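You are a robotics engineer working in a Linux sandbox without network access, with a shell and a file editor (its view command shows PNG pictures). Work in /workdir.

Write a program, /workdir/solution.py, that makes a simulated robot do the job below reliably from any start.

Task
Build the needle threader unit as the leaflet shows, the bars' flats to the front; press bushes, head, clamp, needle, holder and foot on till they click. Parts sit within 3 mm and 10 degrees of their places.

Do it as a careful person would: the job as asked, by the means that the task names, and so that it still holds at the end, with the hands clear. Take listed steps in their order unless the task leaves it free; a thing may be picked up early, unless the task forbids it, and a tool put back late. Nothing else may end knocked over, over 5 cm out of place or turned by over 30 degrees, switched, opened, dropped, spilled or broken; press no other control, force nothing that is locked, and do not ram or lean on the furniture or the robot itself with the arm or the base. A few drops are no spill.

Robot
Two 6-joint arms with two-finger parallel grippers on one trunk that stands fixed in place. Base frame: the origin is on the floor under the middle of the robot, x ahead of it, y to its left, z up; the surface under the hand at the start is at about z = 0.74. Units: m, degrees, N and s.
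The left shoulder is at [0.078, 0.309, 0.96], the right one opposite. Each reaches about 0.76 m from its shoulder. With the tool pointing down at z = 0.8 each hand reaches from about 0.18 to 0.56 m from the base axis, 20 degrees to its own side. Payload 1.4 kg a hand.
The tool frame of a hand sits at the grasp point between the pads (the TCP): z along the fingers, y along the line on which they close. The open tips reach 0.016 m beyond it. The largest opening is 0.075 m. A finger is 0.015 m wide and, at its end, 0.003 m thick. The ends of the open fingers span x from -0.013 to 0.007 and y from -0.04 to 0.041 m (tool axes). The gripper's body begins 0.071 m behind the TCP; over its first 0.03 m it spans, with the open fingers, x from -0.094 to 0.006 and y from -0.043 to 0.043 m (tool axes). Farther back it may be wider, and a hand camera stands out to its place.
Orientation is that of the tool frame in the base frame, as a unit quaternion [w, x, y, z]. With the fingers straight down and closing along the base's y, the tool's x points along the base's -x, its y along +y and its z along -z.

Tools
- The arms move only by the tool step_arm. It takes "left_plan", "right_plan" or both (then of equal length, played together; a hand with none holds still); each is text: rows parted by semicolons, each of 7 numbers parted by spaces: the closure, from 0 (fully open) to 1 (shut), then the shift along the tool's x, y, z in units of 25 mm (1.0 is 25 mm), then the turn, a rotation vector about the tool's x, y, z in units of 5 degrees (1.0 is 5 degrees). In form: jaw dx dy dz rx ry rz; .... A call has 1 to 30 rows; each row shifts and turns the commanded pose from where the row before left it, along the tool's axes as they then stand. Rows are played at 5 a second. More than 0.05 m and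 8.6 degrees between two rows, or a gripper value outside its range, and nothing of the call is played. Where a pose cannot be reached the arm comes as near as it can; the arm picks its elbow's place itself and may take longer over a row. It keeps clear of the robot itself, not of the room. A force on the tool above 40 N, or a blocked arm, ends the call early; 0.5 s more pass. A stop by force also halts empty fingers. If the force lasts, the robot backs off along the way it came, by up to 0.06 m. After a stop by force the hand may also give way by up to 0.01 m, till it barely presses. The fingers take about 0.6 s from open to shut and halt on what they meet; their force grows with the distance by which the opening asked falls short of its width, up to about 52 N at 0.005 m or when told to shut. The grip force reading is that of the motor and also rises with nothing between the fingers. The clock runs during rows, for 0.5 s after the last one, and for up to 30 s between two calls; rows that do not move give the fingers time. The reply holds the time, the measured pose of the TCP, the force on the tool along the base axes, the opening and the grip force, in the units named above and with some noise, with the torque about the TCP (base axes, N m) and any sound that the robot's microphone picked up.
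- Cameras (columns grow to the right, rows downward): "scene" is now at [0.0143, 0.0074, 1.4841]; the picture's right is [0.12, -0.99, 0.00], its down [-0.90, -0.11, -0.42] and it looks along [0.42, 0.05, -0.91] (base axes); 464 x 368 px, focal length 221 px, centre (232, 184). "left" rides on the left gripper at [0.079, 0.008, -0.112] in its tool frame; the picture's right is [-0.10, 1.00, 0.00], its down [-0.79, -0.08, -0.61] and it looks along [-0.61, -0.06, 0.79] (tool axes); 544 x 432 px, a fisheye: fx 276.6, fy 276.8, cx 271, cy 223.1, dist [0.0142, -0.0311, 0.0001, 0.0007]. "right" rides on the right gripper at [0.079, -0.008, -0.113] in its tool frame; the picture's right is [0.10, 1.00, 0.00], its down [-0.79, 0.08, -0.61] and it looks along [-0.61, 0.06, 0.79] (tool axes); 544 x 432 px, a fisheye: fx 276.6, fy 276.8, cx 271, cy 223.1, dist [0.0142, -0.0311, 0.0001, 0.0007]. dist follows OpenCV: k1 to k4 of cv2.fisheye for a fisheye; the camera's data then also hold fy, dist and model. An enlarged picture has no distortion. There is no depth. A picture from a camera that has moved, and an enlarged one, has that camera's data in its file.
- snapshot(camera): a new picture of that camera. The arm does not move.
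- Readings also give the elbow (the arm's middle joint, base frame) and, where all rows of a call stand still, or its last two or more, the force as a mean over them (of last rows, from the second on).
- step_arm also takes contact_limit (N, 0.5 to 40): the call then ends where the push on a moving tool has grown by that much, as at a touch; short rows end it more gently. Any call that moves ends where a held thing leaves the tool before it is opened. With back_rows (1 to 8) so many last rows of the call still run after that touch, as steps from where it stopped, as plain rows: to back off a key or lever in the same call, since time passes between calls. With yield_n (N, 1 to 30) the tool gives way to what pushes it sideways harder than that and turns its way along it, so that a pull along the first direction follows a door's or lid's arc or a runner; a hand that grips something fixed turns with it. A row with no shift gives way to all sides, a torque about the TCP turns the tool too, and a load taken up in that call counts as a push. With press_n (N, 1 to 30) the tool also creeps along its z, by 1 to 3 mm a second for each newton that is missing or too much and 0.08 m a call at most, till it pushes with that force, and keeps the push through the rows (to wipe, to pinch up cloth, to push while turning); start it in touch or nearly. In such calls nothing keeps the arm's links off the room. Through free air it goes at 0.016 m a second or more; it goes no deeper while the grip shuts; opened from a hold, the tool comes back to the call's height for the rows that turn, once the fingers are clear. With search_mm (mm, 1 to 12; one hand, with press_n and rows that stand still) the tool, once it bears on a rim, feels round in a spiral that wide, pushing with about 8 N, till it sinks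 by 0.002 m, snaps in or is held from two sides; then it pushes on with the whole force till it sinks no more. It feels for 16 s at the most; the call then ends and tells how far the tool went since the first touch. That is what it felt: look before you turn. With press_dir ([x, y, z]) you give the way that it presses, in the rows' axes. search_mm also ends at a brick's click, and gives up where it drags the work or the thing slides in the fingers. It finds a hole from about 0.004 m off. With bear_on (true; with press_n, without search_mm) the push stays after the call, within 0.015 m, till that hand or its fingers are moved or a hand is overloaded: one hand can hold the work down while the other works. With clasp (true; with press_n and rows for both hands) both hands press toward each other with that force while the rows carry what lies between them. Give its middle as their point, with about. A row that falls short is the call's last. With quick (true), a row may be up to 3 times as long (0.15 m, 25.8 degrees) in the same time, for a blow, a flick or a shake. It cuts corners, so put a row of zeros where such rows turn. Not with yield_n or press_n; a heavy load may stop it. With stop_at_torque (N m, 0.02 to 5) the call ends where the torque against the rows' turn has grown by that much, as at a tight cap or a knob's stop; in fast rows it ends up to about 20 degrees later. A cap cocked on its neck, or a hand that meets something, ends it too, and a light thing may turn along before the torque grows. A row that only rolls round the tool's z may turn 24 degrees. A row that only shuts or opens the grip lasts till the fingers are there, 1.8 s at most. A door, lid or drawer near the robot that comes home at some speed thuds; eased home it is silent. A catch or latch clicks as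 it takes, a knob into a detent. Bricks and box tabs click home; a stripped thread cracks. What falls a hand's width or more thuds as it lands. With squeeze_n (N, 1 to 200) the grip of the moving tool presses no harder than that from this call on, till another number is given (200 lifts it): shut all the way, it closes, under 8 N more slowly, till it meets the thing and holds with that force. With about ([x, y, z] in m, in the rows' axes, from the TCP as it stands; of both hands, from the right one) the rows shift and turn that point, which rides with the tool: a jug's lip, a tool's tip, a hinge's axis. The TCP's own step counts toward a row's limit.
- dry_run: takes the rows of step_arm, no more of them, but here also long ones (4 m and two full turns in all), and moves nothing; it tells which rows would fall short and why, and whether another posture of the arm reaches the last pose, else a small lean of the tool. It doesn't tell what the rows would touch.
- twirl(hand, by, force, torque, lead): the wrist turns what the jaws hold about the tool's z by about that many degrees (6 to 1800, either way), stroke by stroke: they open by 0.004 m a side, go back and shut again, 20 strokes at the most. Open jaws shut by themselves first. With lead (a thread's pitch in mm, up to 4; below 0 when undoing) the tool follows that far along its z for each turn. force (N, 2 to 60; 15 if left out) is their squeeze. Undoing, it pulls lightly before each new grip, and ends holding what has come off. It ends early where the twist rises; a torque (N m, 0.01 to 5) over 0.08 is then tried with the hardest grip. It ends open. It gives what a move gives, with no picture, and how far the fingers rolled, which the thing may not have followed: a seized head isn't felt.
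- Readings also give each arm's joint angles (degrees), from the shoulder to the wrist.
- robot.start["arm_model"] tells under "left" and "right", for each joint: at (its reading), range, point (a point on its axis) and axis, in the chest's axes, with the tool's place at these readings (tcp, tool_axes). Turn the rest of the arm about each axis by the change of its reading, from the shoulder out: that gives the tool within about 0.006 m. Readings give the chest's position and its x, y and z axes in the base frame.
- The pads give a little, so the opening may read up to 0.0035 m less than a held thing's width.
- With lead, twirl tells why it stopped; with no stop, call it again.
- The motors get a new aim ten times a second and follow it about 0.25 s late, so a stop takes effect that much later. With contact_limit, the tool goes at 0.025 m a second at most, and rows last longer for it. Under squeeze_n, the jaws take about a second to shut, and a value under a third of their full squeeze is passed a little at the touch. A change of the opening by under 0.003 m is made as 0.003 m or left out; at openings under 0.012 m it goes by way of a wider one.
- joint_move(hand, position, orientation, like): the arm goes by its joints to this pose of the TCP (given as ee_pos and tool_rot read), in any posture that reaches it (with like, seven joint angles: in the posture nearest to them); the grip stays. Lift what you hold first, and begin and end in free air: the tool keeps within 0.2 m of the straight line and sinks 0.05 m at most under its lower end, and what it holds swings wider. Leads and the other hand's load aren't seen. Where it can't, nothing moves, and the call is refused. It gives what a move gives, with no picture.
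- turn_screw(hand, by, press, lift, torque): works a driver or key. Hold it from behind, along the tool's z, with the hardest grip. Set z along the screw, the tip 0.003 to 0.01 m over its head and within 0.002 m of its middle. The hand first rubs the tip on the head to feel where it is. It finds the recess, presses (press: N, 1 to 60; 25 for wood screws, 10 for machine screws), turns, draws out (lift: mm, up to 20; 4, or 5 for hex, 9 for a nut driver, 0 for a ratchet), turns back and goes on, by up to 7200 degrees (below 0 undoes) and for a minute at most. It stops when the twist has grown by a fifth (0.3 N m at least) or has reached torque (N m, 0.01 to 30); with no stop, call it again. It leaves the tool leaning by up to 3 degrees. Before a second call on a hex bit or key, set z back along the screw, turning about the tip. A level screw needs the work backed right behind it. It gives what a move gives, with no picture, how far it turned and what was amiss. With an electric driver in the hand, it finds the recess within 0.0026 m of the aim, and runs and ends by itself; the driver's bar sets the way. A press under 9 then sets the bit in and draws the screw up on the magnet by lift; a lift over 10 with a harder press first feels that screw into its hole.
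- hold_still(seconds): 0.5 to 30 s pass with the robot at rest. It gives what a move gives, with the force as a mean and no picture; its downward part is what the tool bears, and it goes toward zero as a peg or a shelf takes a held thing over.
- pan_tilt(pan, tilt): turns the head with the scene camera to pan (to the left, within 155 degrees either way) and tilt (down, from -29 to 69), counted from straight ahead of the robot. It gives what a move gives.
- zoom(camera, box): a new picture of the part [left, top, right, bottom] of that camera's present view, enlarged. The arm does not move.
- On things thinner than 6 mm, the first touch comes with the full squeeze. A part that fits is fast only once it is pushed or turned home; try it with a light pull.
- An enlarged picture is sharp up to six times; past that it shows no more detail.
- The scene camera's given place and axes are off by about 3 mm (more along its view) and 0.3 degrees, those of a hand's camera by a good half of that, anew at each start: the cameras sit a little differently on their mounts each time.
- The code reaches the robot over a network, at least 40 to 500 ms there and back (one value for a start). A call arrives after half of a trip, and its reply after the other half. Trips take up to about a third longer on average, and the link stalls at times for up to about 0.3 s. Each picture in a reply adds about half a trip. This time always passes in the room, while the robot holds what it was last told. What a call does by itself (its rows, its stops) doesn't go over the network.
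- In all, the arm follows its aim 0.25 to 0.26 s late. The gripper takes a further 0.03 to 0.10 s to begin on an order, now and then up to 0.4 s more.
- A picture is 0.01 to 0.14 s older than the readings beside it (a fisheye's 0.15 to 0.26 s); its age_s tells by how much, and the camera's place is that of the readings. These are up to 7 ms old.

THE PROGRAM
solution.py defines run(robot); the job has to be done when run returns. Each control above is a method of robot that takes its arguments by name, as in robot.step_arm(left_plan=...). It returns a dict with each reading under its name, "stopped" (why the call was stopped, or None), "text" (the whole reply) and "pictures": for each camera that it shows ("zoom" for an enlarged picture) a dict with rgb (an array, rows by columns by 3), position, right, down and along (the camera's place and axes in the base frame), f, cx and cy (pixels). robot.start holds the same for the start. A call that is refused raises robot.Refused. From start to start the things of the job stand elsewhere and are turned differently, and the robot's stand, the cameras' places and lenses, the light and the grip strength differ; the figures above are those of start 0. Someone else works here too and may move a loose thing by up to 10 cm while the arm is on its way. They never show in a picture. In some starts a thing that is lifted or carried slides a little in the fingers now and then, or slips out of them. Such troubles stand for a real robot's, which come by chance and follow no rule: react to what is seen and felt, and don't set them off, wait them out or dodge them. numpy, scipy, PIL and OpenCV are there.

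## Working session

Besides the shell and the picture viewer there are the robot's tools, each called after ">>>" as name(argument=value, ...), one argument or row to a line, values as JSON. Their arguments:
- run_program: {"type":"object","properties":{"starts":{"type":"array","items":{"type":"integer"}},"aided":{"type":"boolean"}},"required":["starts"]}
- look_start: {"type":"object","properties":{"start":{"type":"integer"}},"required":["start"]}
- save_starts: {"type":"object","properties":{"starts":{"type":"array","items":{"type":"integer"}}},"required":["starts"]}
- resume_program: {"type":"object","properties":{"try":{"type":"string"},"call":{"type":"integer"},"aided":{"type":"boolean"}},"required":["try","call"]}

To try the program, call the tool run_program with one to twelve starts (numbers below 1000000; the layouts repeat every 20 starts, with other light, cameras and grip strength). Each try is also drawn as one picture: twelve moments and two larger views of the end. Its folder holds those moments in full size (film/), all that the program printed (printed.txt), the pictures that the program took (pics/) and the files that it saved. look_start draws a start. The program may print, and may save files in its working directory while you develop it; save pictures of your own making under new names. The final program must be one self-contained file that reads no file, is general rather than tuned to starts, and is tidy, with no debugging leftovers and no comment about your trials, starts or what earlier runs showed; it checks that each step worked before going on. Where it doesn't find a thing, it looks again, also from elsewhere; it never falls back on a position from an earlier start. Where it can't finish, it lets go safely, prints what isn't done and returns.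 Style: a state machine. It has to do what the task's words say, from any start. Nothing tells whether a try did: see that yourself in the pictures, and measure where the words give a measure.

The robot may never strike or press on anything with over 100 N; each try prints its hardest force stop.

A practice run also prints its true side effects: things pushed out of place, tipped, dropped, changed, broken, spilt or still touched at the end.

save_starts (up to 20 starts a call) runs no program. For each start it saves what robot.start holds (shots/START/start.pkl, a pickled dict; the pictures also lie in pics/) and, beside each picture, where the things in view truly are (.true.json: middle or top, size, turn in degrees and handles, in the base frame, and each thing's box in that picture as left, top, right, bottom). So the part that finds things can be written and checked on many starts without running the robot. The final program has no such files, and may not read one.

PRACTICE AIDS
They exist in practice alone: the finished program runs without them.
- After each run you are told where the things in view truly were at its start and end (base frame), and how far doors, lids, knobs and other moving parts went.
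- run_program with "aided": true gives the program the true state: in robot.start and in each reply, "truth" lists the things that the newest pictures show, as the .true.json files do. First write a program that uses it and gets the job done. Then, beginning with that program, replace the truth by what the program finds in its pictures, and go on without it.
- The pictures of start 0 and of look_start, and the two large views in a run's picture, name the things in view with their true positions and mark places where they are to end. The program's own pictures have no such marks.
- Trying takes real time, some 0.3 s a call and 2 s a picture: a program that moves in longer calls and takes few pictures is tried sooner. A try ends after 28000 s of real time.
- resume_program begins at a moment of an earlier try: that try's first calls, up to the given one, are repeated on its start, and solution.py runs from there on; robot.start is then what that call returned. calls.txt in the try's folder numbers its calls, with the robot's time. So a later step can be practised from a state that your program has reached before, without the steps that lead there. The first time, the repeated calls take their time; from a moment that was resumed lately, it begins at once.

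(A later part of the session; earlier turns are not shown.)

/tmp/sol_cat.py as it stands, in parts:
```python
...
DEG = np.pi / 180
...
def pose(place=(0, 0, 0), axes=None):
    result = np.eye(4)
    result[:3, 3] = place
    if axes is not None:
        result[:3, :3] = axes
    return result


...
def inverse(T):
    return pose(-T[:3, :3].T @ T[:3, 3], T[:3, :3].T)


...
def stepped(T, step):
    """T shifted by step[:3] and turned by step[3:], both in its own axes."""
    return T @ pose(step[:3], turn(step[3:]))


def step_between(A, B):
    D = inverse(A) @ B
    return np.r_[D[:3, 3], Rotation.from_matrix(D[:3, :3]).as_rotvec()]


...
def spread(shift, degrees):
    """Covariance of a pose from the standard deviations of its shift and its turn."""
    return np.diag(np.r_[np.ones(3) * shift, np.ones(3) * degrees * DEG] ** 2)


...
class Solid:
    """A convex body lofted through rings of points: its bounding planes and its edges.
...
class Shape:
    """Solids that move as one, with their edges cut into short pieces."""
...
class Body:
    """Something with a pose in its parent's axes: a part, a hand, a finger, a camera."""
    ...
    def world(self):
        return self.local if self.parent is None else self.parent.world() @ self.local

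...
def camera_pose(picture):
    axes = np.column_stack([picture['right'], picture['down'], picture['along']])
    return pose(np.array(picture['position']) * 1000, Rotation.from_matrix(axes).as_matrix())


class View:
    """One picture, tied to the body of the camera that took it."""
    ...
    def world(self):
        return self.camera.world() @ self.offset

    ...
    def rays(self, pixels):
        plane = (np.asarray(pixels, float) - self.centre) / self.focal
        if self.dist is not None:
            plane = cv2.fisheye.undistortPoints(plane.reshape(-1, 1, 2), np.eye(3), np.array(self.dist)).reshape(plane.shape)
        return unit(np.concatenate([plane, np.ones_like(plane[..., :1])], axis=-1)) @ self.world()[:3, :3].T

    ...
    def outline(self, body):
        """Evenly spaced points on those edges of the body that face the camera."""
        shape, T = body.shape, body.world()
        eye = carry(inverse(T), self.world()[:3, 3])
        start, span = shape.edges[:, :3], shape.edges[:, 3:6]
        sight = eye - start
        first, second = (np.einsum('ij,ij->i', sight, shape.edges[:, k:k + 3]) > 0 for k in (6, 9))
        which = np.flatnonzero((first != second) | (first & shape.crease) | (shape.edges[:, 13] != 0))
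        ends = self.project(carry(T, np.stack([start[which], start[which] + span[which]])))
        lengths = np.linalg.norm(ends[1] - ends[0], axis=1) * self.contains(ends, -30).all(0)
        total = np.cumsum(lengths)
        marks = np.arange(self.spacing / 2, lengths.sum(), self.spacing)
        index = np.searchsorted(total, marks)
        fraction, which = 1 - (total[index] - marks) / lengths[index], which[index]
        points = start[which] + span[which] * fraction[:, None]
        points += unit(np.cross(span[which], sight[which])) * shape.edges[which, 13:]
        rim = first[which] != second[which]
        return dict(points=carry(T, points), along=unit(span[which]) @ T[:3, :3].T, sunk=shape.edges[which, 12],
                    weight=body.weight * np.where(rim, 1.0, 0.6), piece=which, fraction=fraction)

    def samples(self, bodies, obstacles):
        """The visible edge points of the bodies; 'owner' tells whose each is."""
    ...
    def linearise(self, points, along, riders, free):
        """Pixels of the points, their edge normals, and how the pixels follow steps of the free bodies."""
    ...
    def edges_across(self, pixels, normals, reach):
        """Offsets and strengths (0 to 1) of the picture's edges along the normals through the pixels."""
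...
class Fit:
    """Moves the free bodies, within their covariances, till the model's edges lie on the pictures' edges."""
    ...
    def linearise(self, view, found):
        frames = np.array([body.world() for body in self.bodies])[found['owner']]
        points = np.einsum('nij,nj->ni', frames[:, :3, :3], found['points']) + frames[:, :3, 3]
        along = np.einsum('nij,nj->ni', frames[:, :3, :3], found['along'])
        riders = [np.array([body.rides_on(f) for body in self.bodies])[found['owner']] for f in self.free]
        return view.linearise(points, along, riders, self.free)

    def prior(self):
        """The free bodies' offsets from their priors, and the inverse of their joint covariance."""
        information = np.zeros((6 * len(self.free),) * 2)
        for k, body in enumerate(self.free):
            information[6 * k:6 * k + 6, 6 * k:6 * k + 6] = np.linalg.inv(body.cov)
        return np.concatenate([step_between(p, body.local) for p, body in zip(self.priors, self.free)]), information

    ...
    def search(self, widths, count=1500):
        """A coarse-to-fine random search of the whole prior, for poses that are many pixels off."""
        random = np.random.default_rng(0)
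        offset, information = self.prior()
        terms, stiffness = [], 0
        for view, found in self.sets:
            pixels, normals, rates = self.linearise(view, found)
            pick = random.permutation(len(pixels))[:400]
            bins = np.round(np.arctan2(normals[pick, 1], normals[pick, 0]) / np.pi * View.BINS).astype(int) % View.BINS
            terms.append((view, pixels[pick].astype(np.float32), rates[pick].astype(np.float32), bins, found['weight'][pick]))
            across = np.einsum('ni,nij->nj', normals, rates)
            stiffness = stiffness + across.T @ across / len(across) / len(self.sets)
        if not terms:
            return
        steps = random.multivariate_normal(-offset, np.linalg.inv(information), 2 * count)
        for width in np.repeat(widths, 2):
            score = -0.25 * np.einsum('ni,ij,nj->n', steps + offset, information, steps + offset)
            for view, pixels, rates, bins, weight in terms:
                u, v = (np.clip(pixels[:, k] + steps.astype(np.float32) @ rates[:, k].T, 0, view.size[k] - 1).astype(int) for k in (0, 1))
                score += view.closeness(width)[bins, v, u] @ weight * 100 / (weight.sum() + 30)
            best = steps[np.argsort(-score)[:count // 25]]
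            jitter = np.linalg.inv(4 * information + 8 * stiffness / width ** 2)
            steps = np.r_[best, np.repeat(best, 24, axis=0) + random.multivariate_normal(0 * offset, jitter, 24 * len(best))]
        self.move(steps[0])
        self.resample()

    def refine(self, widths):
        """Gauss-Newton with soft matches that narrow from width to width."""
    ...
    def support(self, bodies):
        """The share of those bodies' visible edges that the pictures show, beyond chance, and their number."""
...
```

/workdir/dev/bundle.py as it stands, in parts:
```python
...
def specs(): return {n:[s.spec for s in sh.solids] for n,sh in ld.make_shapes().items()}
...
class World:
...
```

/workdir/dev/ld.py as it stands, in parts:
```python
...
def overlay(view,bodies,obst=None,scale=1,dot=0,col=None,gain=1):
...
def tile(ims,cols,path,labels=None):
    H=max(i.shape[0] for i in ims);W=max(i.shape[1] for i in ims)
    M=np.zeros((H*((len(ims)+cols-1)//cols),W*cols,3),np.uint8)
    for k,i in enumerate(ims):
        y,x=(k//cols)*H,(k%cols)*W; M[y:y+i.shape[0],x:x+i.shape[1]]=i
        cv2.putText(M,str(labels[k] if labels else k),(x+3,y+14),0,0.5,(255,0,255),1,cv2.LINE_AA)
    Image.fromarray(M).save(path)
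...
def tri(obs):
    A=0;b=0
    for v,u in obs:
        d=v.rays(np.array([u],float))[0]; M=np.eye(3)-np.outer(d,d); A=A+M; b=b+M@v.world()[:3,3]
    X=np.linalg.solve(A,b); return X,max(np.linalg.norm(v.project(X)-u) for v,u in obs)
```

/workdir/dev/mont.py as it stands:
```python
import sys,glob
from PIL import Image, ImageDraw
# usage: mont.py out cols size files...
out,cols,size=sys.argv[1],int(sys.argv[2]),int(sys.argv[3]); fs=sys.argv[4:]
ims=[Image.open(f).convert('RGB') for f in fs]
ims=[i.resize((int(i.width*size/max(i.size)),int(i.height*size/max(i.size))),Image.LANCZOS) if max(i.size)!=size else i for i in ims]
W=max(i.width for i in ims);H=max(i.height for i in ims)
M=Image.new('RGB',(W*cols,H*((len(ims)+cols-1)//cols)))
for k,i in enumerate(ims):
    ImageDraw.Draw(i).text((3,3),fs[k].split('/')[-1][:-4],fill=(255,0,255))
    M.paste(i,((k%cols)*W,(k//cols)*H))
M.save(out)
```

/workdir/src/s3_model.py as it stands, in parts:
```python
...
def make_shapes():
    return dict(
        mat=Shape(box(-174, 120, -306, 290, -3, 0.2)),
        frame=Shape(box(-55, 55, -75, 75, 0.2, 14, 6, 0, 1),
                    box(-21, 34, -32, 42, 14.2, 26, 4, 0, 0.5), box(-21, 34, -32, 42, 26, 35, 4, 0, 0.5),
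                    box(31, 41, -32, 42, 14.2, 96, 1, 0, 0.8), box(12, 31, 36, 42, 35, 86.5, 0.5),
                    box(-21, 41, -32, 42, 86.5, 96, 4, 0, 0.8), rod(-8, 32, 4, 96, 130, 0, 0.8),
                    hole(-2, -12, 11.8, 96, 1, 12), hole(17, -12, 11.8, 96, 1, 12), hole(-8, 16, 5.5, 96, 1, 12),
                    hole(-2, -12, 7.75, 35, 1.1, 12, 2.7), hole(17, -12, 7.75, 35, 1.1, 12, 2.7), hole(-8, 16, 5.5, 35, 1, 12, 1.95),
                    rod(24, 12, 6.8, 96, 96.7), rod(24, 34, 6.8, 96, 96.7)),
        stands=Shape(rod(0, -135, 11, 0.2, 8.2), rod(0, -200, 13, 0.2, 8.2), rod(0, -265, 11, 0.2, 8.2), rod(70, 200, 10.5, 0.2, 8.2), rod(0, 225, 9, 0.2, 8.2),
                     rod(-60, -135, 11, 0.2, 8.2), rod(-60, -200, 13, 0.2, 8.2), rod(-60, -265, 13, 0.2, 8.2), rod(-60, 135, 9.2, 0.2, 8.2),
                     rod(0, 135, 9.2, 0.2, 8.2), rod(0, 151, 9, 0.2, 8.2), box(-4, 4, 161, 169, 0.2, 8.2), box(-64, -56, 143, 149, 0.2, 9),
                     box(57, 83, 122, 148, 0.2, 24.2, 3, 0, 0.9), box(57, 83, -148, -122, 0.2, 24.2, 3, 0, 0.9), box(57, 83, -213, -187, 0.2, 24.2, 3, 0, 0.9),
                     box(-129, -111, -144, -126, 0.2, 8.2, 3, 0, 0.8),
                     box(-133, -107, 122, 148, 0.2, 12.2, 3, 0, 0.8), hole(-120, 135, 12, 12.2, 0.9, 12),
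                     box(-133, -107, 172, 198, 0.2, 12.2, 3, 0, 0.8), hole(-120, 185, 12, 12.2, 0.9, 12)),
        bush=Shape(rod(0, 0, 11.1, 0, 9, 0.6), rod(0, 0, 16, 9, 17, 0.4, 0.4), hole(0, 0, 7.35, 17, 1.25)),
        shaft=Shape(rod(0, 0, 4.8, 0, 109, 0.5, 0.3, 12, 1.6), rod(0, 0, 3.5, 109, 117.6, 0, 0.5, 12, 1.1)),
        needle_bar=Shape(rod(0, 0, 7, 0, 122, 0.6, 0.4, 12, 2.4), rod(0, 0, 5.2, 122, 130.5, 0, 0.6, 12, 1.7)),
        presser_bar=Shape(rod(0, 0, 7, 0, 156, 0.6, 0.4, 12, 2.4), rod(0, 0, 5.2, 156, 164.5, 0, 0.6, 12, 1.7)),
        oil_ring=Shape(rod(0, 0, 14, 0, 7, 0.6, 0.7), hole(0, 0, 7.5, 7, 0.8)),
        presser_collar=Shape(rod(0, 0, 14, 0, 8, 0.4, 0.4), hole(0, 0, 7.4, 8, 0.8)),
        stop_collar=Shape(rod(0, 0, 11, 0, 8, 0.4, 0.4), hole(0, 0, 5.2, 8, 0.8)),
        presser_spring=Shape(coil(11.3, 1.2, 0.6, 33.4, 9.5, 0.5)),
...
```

View /tmp/a.png

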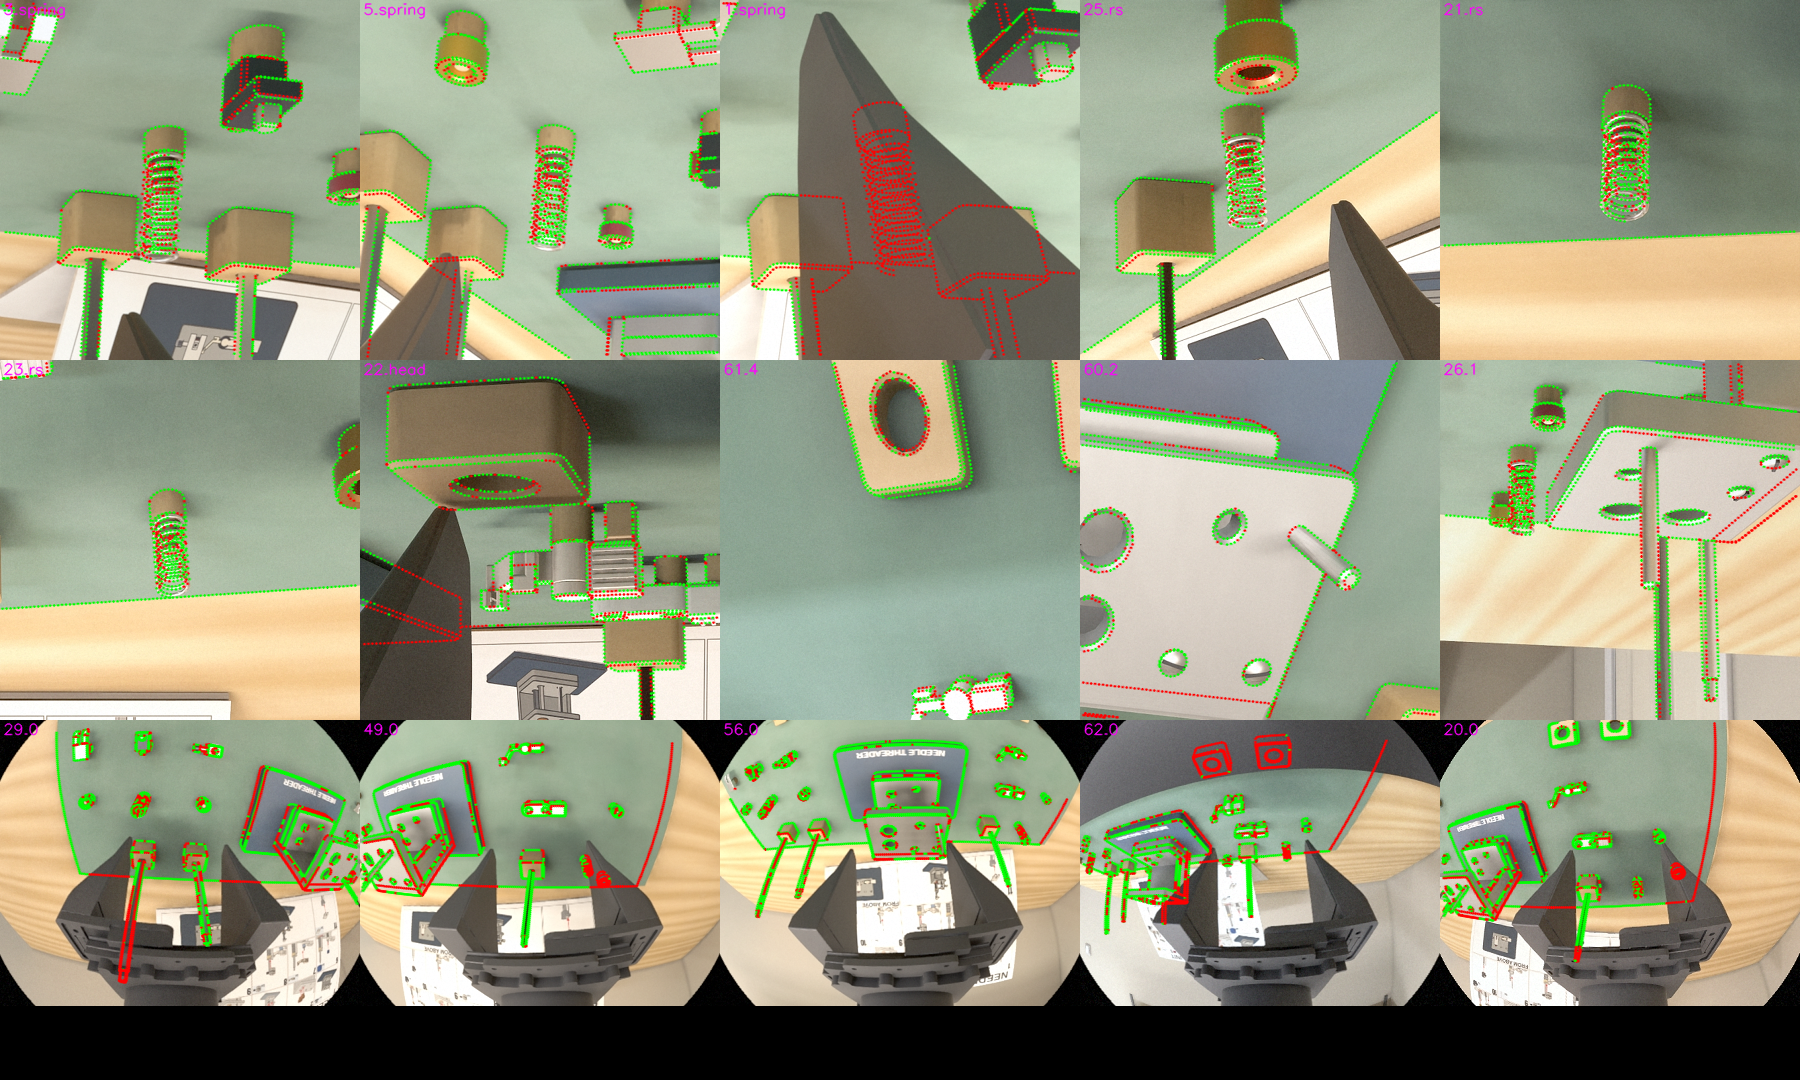

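View /tmp/b.png

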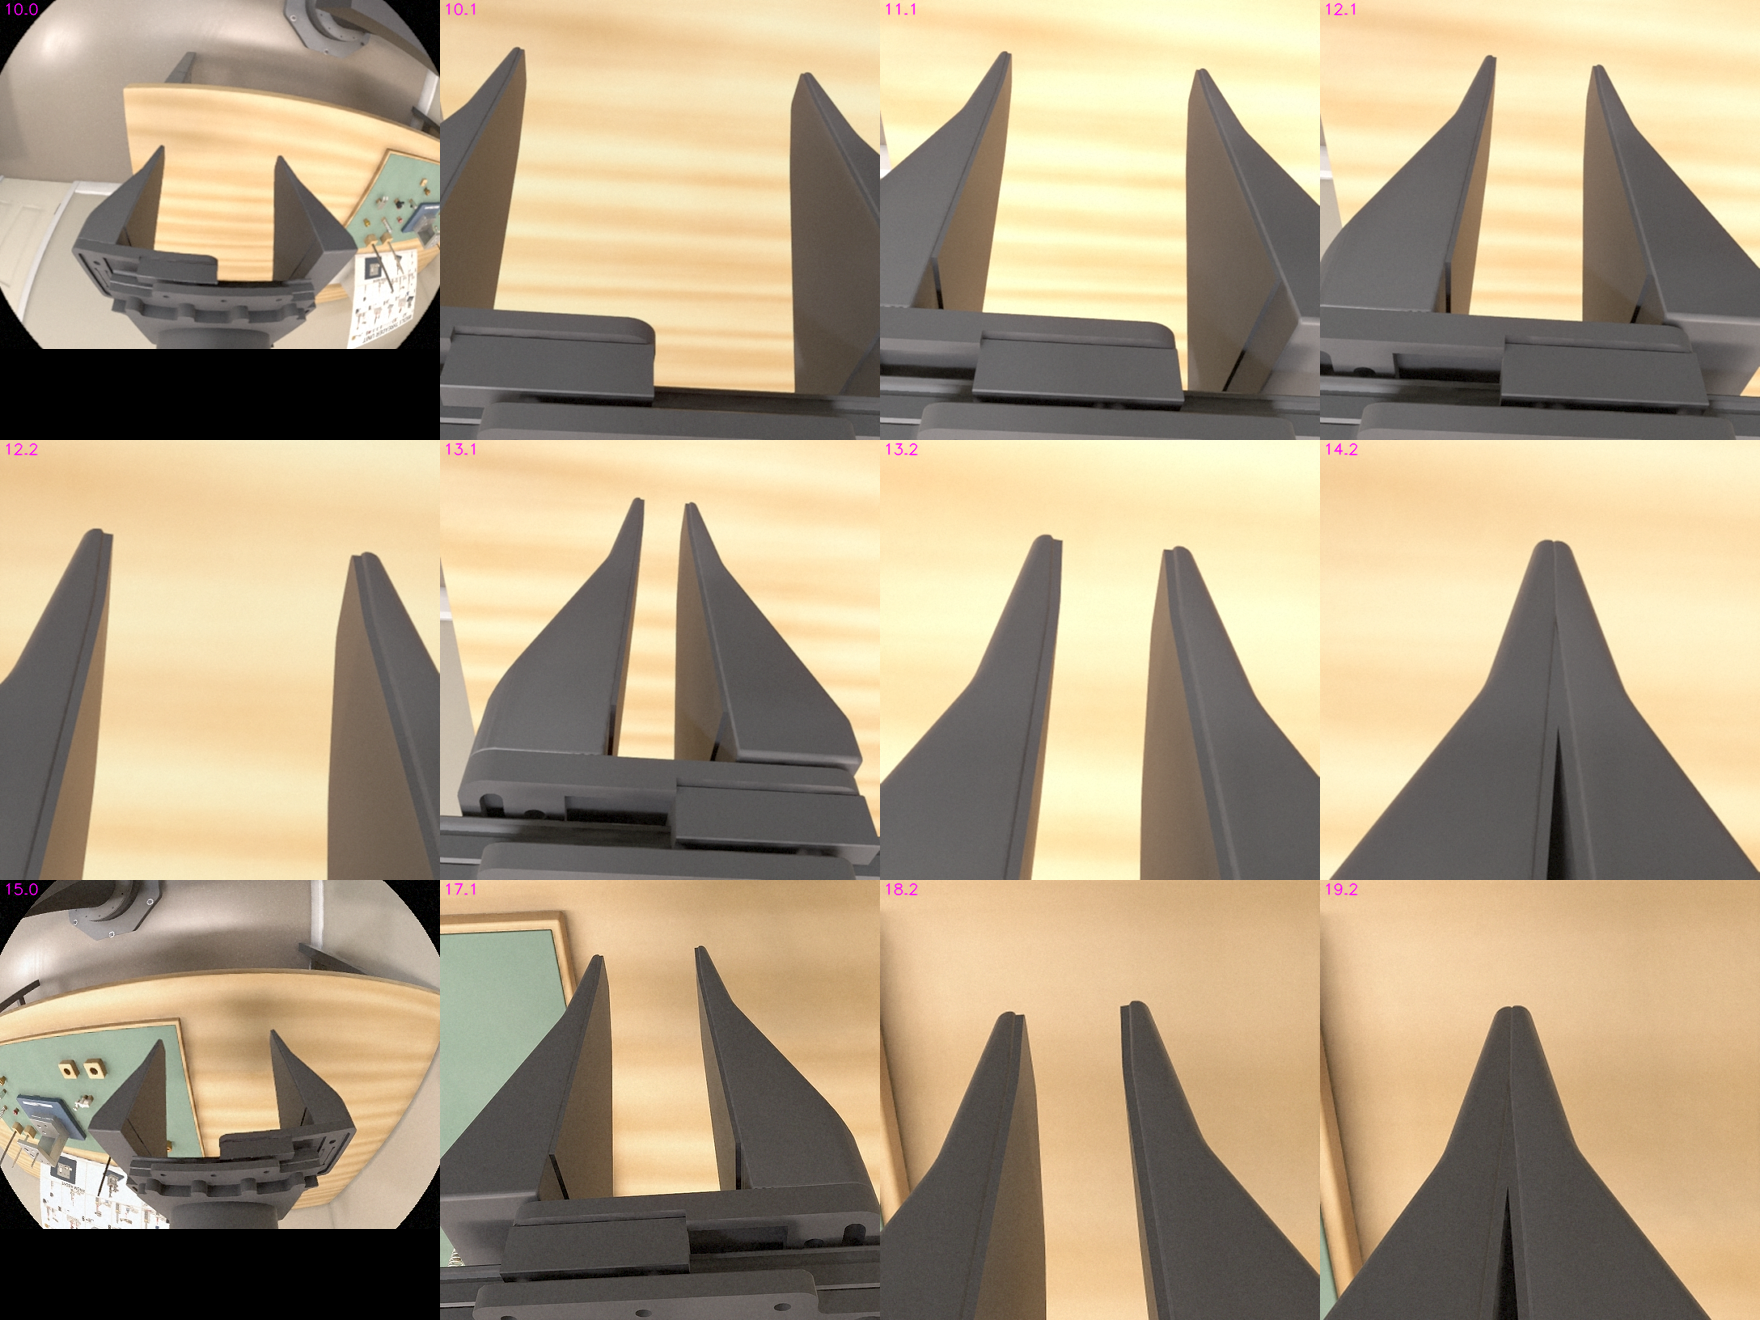

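```bash
cd /workdir; export OMP_NUM_THREADS=1; cat >> dev/ld.py <<'EOF'
def tool_pose(st,side):
    q=st[side+'_tool_rot']; return pose(np.array(st[side+'_ee_pos'])*1000,Rotation.from_quat([*q[1:],q[0]]).as_matrix())
EOF
cat > /tmp/t6.py <<'EOF'
import sys; sys.path.insert(0,'/workdir/dev')
from ld import *
G=pickle.load(open('/workdir/dev/groups.pkl','rb'))
for rng,side in ((range(0,15),'right'),(range(15,29),'left'),(range(29,44),'right'),(range(44,58),'left')):
    M=[inverse(tool_pose(G[i]['state'],side))@camera_pose(G[i]['pics'][0][1]) for i in rng]
    d=np.array([step_between(M[0],m) for m in M]); Mm=stepped(M[0],d.mean(0)); print(side,Mm[:3,3],Mm[:3,:3].T.ravel().round(3).tolist(),d.std(0)*[1,1,1,57,57,57], {k:G[rng[0]]['pics'][0][1][k] for k in('f','fy','cx','cy','dist')})
    if rng[0]==0: M0=Mm
def V(i,j,s):
    g=G[i]['state']['right_finger_gap']*1000
    return View(G[i]['pics'][j][1],Body('c',pose((0,-s*g/2,0))@M0))
k=544/440
def P(i,j,s,x,y): return V(i,j,s),np.array([x%440,y%440])*k
pts=dict(
 padtip_p=[P(10,1,1,801,75),P(11,1,1,1196,70),P(12,2,1,353,555),P(13,2,1,1164,549)],
 padtip_m=[P(10,1,-1,525,49),P(11,1,-1,1012,53),P(12,2,-1,113,535),P(13,2,-1,1063,541)],
 top_p=[P(10,1,1,808,72),P(12,2,1,367,552),P(13,2,1,1179,546),P(14,2,1,1560,541)],
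 kink_p=[P(11,1,1,1247,134),P(12,1,1,1633,128),P(13,2,1,1255,697),P(14,2,1,1625,692)],
 kink_m=[P(10,1,-1,466,104),P(12,1,-1,1459,114),P(13,2,-1,974,682),P(14,2,-1,1487,687)],
 back_p=[P(10,1,1,791,104),P(11,1,1,1189,100),P(12,2,1,337,622),P(13,2,1,1151,620)],
 basein_p=[P(11,1,1,1302,323),P(12,1,1,1662,320),P(13,1,1,738,752)])
for n,o in pts.items(): print(n,*tri(o))
for i,j,s,x,y in ((13,1,1,851,722),(13,1,1,862,760),(13,1,-1,493,690),(13,1,-1,474,750)):
    v,u=P(i,j,s,x,y); e=v.world()[:3,3]; d=v.rays(u[None])[0]; print('front plane',e+d*(6-e[0])/d[0])
for i,j,s,x,y in ((10,1,1,791,104),(10,1,1,790,160),(10,1,1,793,300),(10,1,1,795,390),(10,1,1,801,75),(10,1,1,830,135),(10,1,1,875,230)):
    v,u=P(i,j,s,x,y); e=v.world()[:3,3]; d=v.rays(u[None])[0]; print('inner plane',e+d*(0-e[1])/d[1],e+d*(-1-e[1])/d[1],e+d*(1-e[1])/d[1])
EOF
python3 /tmp/t6.py; python3 dev/mont.py /tmp/a.png 4 420 runs/008_start0/pics/0{07,08,09,13,14,31,36,37}_zoom.png runs/008_start0/pics/0{06_left,35_left,40_zoom,41_zoom}.png
```

```text
right [  78.96   -7.68 -112.25] [0.096, 0.995, 0.001, -0.787, 0.077, -0.612, -0.609, 0.058, 0.791] [0.13 0.17 0.11 0.05 0.05 0.06] {'f': 276.6, 'fy': 276.8, 'cx': 271.0, 'cy': 223.1, 'dist': array([ 0.01, -0.03,  0.  ,  0.  ])}
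left [  79.23    7.56 -112.16] [-0.099, 0.995, 0.001, -0.787, -0.078, -0.613, -0.609, -0.062, 0.79] [0.15 0.15 0.16 0.05 0.03 0.04] {'f': 276.6, 'fy': 276.8, 'cx': 271.0, 'cy': 223.1, 'dist': array([ 0.01, -0.03,  0.  ,  0.  ])}
right [  78.99   -7.6  -112.27] [0.098, 0.995, -0.0, -0.786, 0.077, -0.613, -0.61, 0.06, 0.79] [0.2  0.22 0.13 0.05 0.05 0.05] {'f': 276.6, 'fy': 276.8, 'cx': 271.0, 'cy': 223.1, 'dist': array([ 0.01, -0.03,  0.  ,  0.  ])}
left [  79.09    7.4  -112.14] [-0.097, 0.995, -0.001, -0.786, -0.078, -0.613, -0.61, -0.059, 0.79] [0.21 0.13 0.16 0.07 0.05 0.06] {'f': 276.6, 'fy': 276.8, 'cx': 271.0, 'cy': 223.1, 'dist': array([ 0.01, -0.03,  0.  ,  0.  ])}
padtip_p [ 6.98  1.21 13.  ] 2.460656515425946
padtip_m [ 6.94  1.15 13.54] 1.0442782338711716
top_p [ 9.21  2.04 10.39] 4.866695624667148
kink_p [ 11.66   6.79 -19.92] 8.796679701630893
kink_m [  8.89  -5.7  -16.27] 9.310706020447777
back_p [-2.24  0.9  12.69] 7.930709497406762
basein_p [  9.48   5.45 -65.45] 4.50454665367791
front plane [  6.    27.46 -55.27]
front plane [  6.    27.11 -62.69]
front plane [  6.   -23.15 -53.25]
front plane [  6.   -23.18 -64.86]
inner plane [-1.5   0.   10.45] [ 0.27 -1.    7.74] [-3.28  1.   13.16]
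inner plane [-12.01   0.    -1.41] [-10.    -1.    -3.86] [-14.03   1.     1.04]
inner plane [-32.86   0.   -31.64] [-30.39  -1.   -33.42] [-35.33   1.   -29.86]
inner plane [-44.6    0.   -48.76] [-41.87  -1.   -50.16] [-47.33   1.   -47.35]
inner plane [8.53 0.   9.59] [10.08 -1.    6.9 ] [ 6.97  1.   12.29]
inner plane [ 10.24   0.   -18.71] [ 11.76  -1.   -20.78] [  8.72   1.   -16.64]
inner plane [ 11.78   0.   -48.14] [ 13.27  -1.   -49.56] [ 10.3    1.   -46.72]
```

View /tmp/a.png

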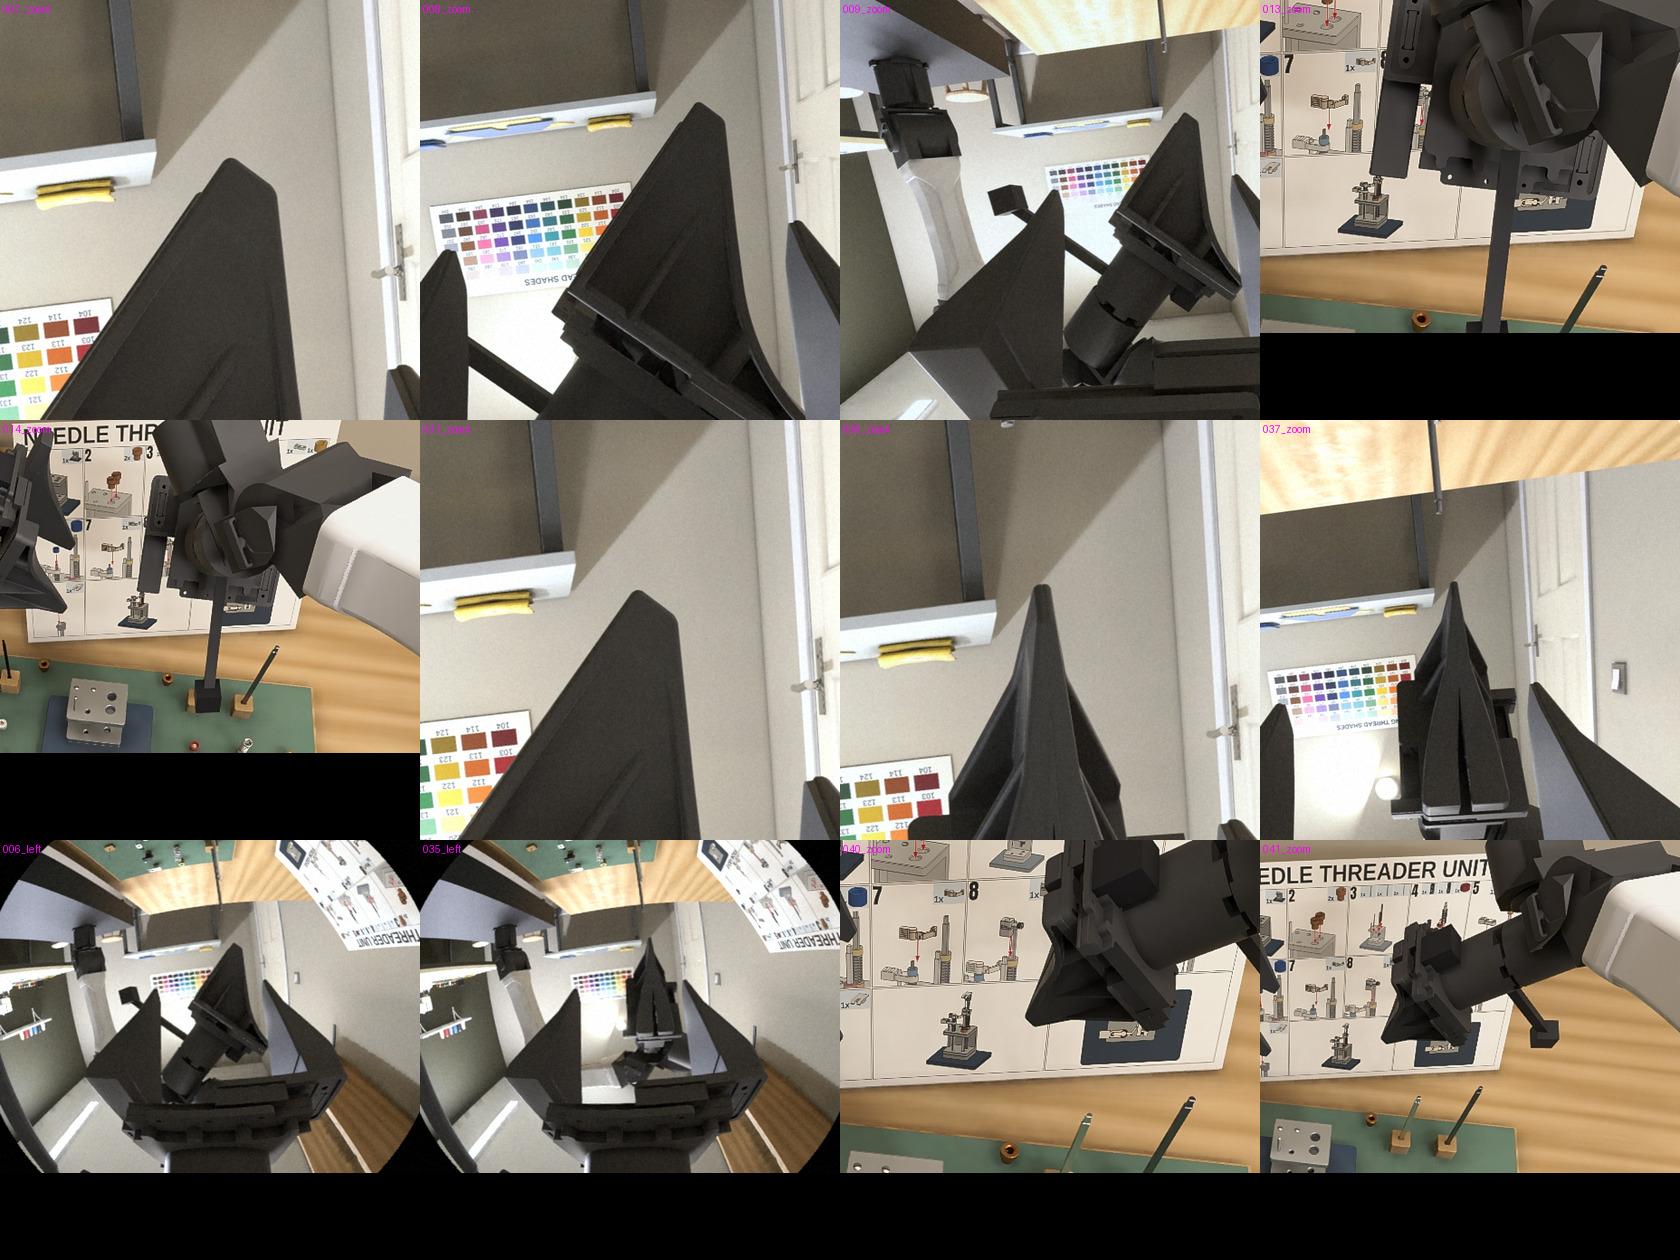

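```bash
cd /workdir; export OMP_NUM_THREADS=1; cat > /tmp/t7.py <<'EOF'
import sys; sys.path.insert(0,'/workdir/dev')
from ld import *
G=pickle.load(open('/workdir/dev/groups.pkl','rb'))
def mount(s):
    A=np.array([[-0.098*s,0.995,0],[-0.786,-0.0775*s,-0.613],[-0.6097,-0.06*s,0.790]]).T
    return pose((79.06,7.55*s,-112.2),Rotation.from_matrix(A).as_matrix())
# sections z, back, front, inner, outer
P0=np.array([[14.5,-1.5,6.5,-1,0.1],[4,-9,6.5,-1,0.1],[-50,-47,7,1.5,2.6],
   [15.5,-2,6,0,1.8],[-15,-22,6.5,0.7,6],   [-15,-22,6.5,0.7,6],[-53,-50,7,2.6,24],[-64,-60,7,3.5,26]],float)
def finger(P,s):
    R=[[(f,s*i,z),(f,s*o,z),(b,s*o,z),(b,s*i,z)] for z,b,f,i,o in P]
    return Shape(Solid(R[0:3]),Solid(R[3:5]),Solid(R[5:8]))
cams=[]
for rng,side in ((range(10,15),'right'),(range(15,20),'left'),(range(39,44),'right'),(range(44,49),'left')):
    cam=Body('c',mount(1 if side=='left' else -1)); cam.cov=spread(1.2,0.12); cam.prior=cam.local; vs=[]
    for i in rng:
        g=G[i]['state'][side+'_finger_gap']*1000
        for n,c in G[i]['pics'][1:]: vs.append((View(c,cam),g))
    cams.append((cam,vs))
def bodies(P,g): return [Body('f',pose((0,s*g/2,0)),None,finger(P,s)) for s in (1,-1)]
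P=P0.copy()
for cam,vs in cams:
    v,g=vs[0]; B=bodies(P,g); F=Fit([v],B,B,[cam]); F.search([8,4]); F.refine([4,3,2])
for w in (8,8,6,6,4,4,3,3,2,2,2,1.5,1.5,1.5,1,1,1):
    n=P.size; N=n+24; H=np.zeros((N,N)); gr=np.zeros(N); sg=np.tile([1,2,0.5,0.5,1.5],len(P)); sg[[3,4,8,9,15,18,19]]=0.15
    H[range(n),range(n)]=1/sg**2; gr[:n]=-(P-P0).ravel()/sg**2
    dE={s:[(np.concatenate([x.edges for x in finger(P+1e-3*e.reshape(P.shape),s).solids])-np.concatenate([x.edges for x in finger(P,s).solids]))[:,:6]/1e-3 for e in np.eye(n)] for s in (1,-1)}
    tot=cnt=0
    for k,(cam,vs) in enumerate(cams):
        c=slice(n+6*k,n+6*k+6); I=np.linalg.inv(cam.cov); H[c,c]+=I; gr[c]-=I@step_between(cam.prior,cam.local)
        for v,g in vs:
            B=bodies(P,g); f=v.samples(B,B); u,nrm,J=v.linearise(f['points'],f['along'],[np.zeros(len(f['owner']),bool)],[cam]); Jc=np.einsum('ni,nij->nj',nrm,J)
            pl,st=v.edges_across(u,nrm,int(3*w+1)); st=st**8; m=st*np.exp(-0.5*(pl/w)**2); m*=((f['weight']>0.9)*(f['points'][:,2]>-52)/(m.sum(1)+0.1)/w**2)[:,None]*0.1
            W=m.sum(1); r=(m*pl).sum(1); gw=-Jc[:,:3]@cam.world()[:3,:3].T; Jb=np.zeros((len(W),N)); Jb[:,c]=Jc
            for o,s in enumerate((1,-1)):
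                q=f['owner']==o; pc=f['piece'][q]; sh=B[o].shape; src=sh.source[pc]; t=(sh.begin[pc]+sh.share[pc]*f['fraction'][q])[:,None]
                for j,D in enumerate(dE[s]): Jb[q,j]=np.sum(gw[q]*(D[src,:3]*(1-t)+D[src,3:]*t),1)
            H+=(Jb.T*W)@Jb; gr+=Jb.T@r
    x=np.linalg.solve(H,gr); P=P+x[:n].reshape(P.shape)
    for k,(cam,vs) in enumerate(cams): cam.local=stepped(cam.local,x[n+6*k:n+6*k+6])
print(P)
for cam,vs in cams: print(cam.local[:3,3]-cam.prior[:3,3],step_between(cam.prior,cam.local)[3:]/DEG)
tile([overlay(v,bodies(P,g),scale=0.8,dot=0.7,gain=1.5) for k in (0,3) for v,g in [cams[k][1][j] for j in (0,1,2,3,5,7)]],4,'/tmp/a.png')
EOF
python3 /tmp/t7.py
```

```text
[[ 14.76  -4.56   6.18  -0.05  -0.07]
 [  4.81 -12.81   6.29  -0.14  -0.06]
 [-47.9  -55.07   6.99   1.8    1.56]
 [ 15.35  -4.8    5.8    0.02   2.75]
 [-13.35 -27.12   5.57   0.34   8.08]
 [-14.22 -24.93   8.33   0.34   6.1 ]
 [-53.4  -49.67   8.51   2.01  22.44]
 [-64.   -60.     7.     3.5   26.  ]]
[-1.5  -1.92  1.56] [ 0.01  0.15 -0.08]
[ 4.2   2.4  -3.05] [0.1  0.09 0.12]
[-2.46  0.19  0.25] [-0.08  0.23  0.02]
[-0.72  0.36  3.15] [-0.   -0.28  0.15]
```

View /tmp/a.png

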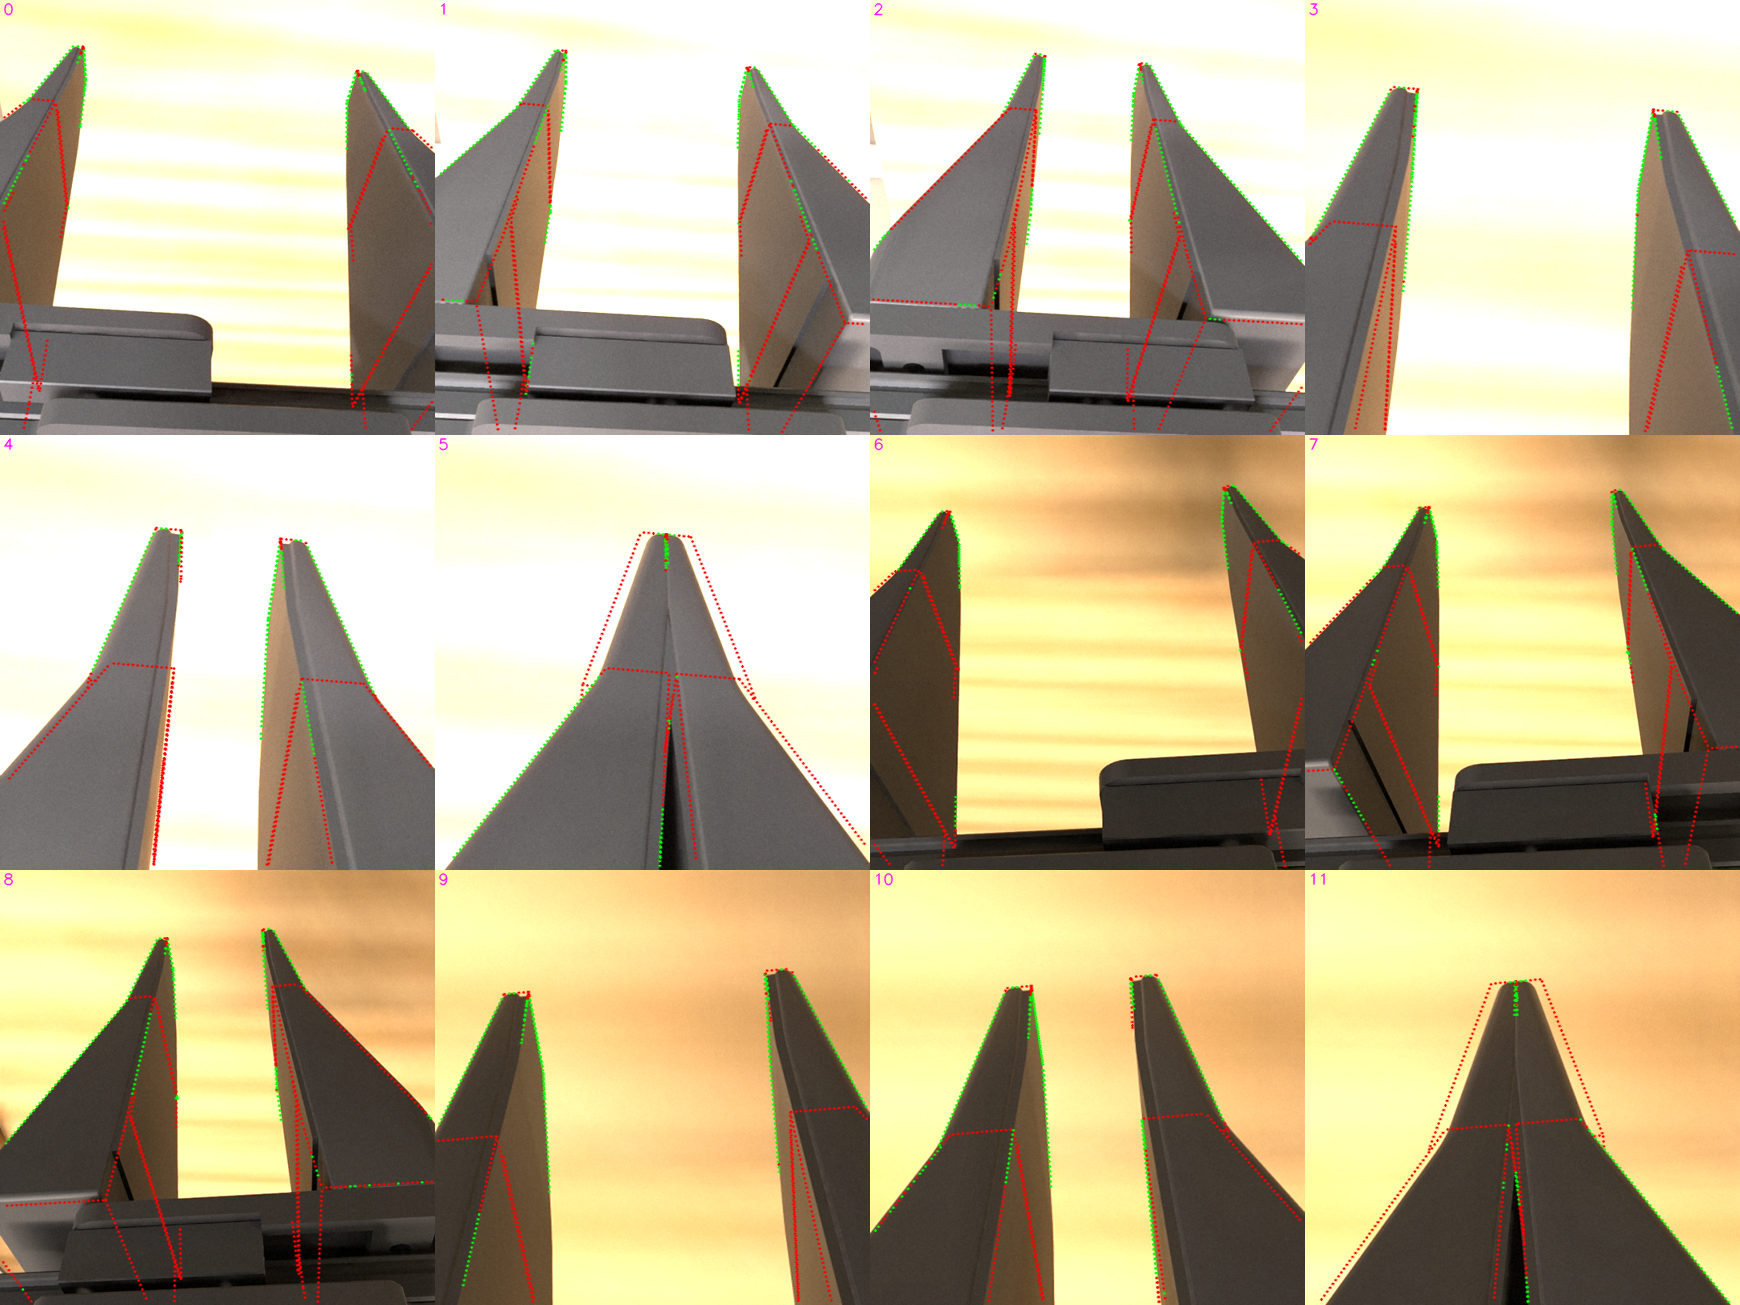

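```bash
cd /workdir; export OMP_NUM_THREADS=1; python3 - <<'EOF'
s=open('/tmp/t7.py').read()
s=s.replace("for n,c in G[i]['pics'][1:]: vs.append((View(c,cam),g))","for n,c in G[i]['pics'][1:]:\n            if g>5: vs.append((View(c,cam),g))")
a=s.index('P0=np'); b=s.index('cams=[]')
s=s[:a]+'''P0=np.array([[15.2,-4.5,6,0,2.6],[5,-12.6,6.3,0,4.6],[-14,-27.5,6.5,0.7,8],[-53.4,-59,7,2,23.5],[-64,-67,7,2.5,24]],float)
def finger(P,s):
    R=[[(f,s*i,z),(f,s*o,z),(b,s*o,z),(b,s*i,z)] for z,b,f,i,o in P]
    return Shape(Solid(R[0:3]),Solid(R[2:5]))
'''+s[b:]
s=s.replace("sg[[3,4,8,9,15,18,19]]=0.15","sg[[3]]=0.15").replace("spread(1.2,0.12)","spread(2,0.12)").replace("(0,1,2,3,5,7)","(0,3,5)")
s=s.replace(",4,'/tmp/a.png')",",3,'/tmp/a.png')")
open('/tmp/t7.py','w').write(s)
EOF
python3 /tmp/t7.py
sed -i 's/box(-174, 120, -306, 290, -3, 0.2)/box(-174, 120, -306, 296, -3, 0.2)/; s/box(31, 41, -32, 42, 14.2, 96, 1, 0, 0.8)/box(31, 42, -32, 42, 14.2, 96, 1, 0, 0.8)/; s/box(-21, 41, -32, 42, 86.5/box(-21, 40, -32, 42, 86.5/; s/hole(-120, 135, 12, 12.2/hole(-120, 135, 12.5, 12.2/; s/hole(-120, 185, 12, 12.2/hole(-120, 185, 12.5, 12.2/' src/s3_model.py
cat > /tmp/t8.py <<'EOF'
import sys; sys.path.insert(0,'/workdir/dev')
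from bundle import *
W=World(specs())
for rng in (range(0,10),range(20,29),range(29,39),range(49,58),range(58,61),range(61,63)):
    x=np.zeros(5)
    for it in range(5):
        Hs=np.eye(5)*1e-3; gs=np.zeros(5); sup=[]
        for i in rng:
            tool,vs,B=W.groups[i]; F=Fit(vs,B,B,[tool]); F.priors=[tool.prior]; F.refine([1.5,1,1]); H=np.zeros((11,11)); g=np.zeros(11)
            for v,f in F.sets:
                u,n,J=F.linearise(v,f); Jc=np.einsum('ni,nij->nj',n,J); pl,st=v.edges_across(u,n,4); m=st*np.exp(-0.5*pl**2); m*=(f['weight']/(m.sum(1)+0.15))[:,None]
                rad=np.sum(n*(u-v.centre),1); fi=v.dist is not None; z=0*rad; r2=np.sum(((u-v.centre)/v.focal)**2,1)
                Jb=np.c_[Jc,rad/100*fi,n*fi,rad/100*(not fi),rad*r2/100*fi]; H+=(Jb.T*m.sum(1))@Jb; g+=Jb.T@(m*pl).sum(1)
            Hi=np.linalg.inv(H[:6,:6]+np.linalg.inv(tool.cov)); Hs+=H[6:,6:]-H[6:,:6]@Hi@H[:6,6:]; gs+=g[6:]-H[6:,:6]@Hi@g[:6]
            sup.append(Fit(vs[:1],B,B,[]).support(B)[0])
        d=np.linalg.solve(Hs,gs)*1.3; x+=d
        for i in rng:
            for v in W.groups[i][1]:
                if v.dist is not None: v.focal=v.focal*(1+d[0]/100); v.centre=v.centre+d[1:3]; v.dist=v.dist+[d[4]/100,0,0,0]
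                else: v.focal=v.focal*(1+d[3]/100)
        if it in(0,4): print(rng,'f% cx cy zoomf% k1%',x,'fish support',np.mean(sup).round(3),G[rng[0]]['pics'][0][1]['f'])
    for i in rng: W.groups[i]=None
EOF
python3 /tmp/t8.py
```

```text
[[ 14.31  -4.08   6.2    0.     2.99]
 [  3.67 -14.47   6.31  -0.01   4.86]
 [-12.36 -26.35   6.28   0.42   7.7 ]
 [-52.49 -62.55   7.07   2.87  23.77]
 [-64.   -67.     7.     2.5   24.  ]]
[-0.68 -1.66  0.84] [-0.03  0.04  0.01]
[ 5.13  2.36 -3.9 ] [0.04 0.12 0.04]
[-1.68  0.64 -0.54] [-0.09  0.04  0.12]
[0.07 0.16 2.3 ] [-0.01 -0.18  0.1 ]
range(0, 10) f% cx cy zoomf% k1% [-0.25 -0.01 -0.19 -0.17  0.16] fish support 0.434 276.6
range(0, 10) f% cx cy zoomf% k1% [-0.3  -0.03 -0.26 -0.19  0.2 ] fish support 0.443 276.6
range(20, 29) f% cx cy zoomf% k1% [-0.1  -0.12 -0.26 -0.04 -0.05] fish support 0.453 276.6
range(20, 29) f% cx cy zoomf% k1% [-0.18 -0.15 -0.4  -0.06 -0.02] fish support 0.475 276.6
range(29, 39) f% cx cy zoomf% k1% [-0.11 -0.02 -0.14 -0.07  0.05] fish support 0.414 276.6
range(29, 39) f% cx cy zoomf% k1% [-0.17 -0.06 -0.23 -0.1   0.08] fish support 0.421 276.6
range(49, 58) f% cx cy zoomf% k1% [-0.15 -0.06 -0.29 -0.11  0.01] fish support 0.436 276.6
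range(49, 58) f% cx cy zoomf% k1% [-0.22 -0.06 -0.45 -0.11  0.02] fish support 0.446 276.6
range(58, 61) f% cx cy zoomf% k1% [-0.   -0.04 -0.18  0.03 -0.07] fish support 0.475 276.6
range(58, 61) f% cx cy zoomf% k1% [-0.02 -0.04 -0.24  0.04 -0.07] fish support 0.482 276.6
range(61, 63) f% cx cy zoomf% k1% [ 0.01 -0.26 -0.2  -0.01 -0.31] fish support 0.425 276.6
range(61, 63) f% cx cy zoomf% k1% [-0.06 -0.31 -0.29 -0.   -0.27] fish support 0.448 276.6
```

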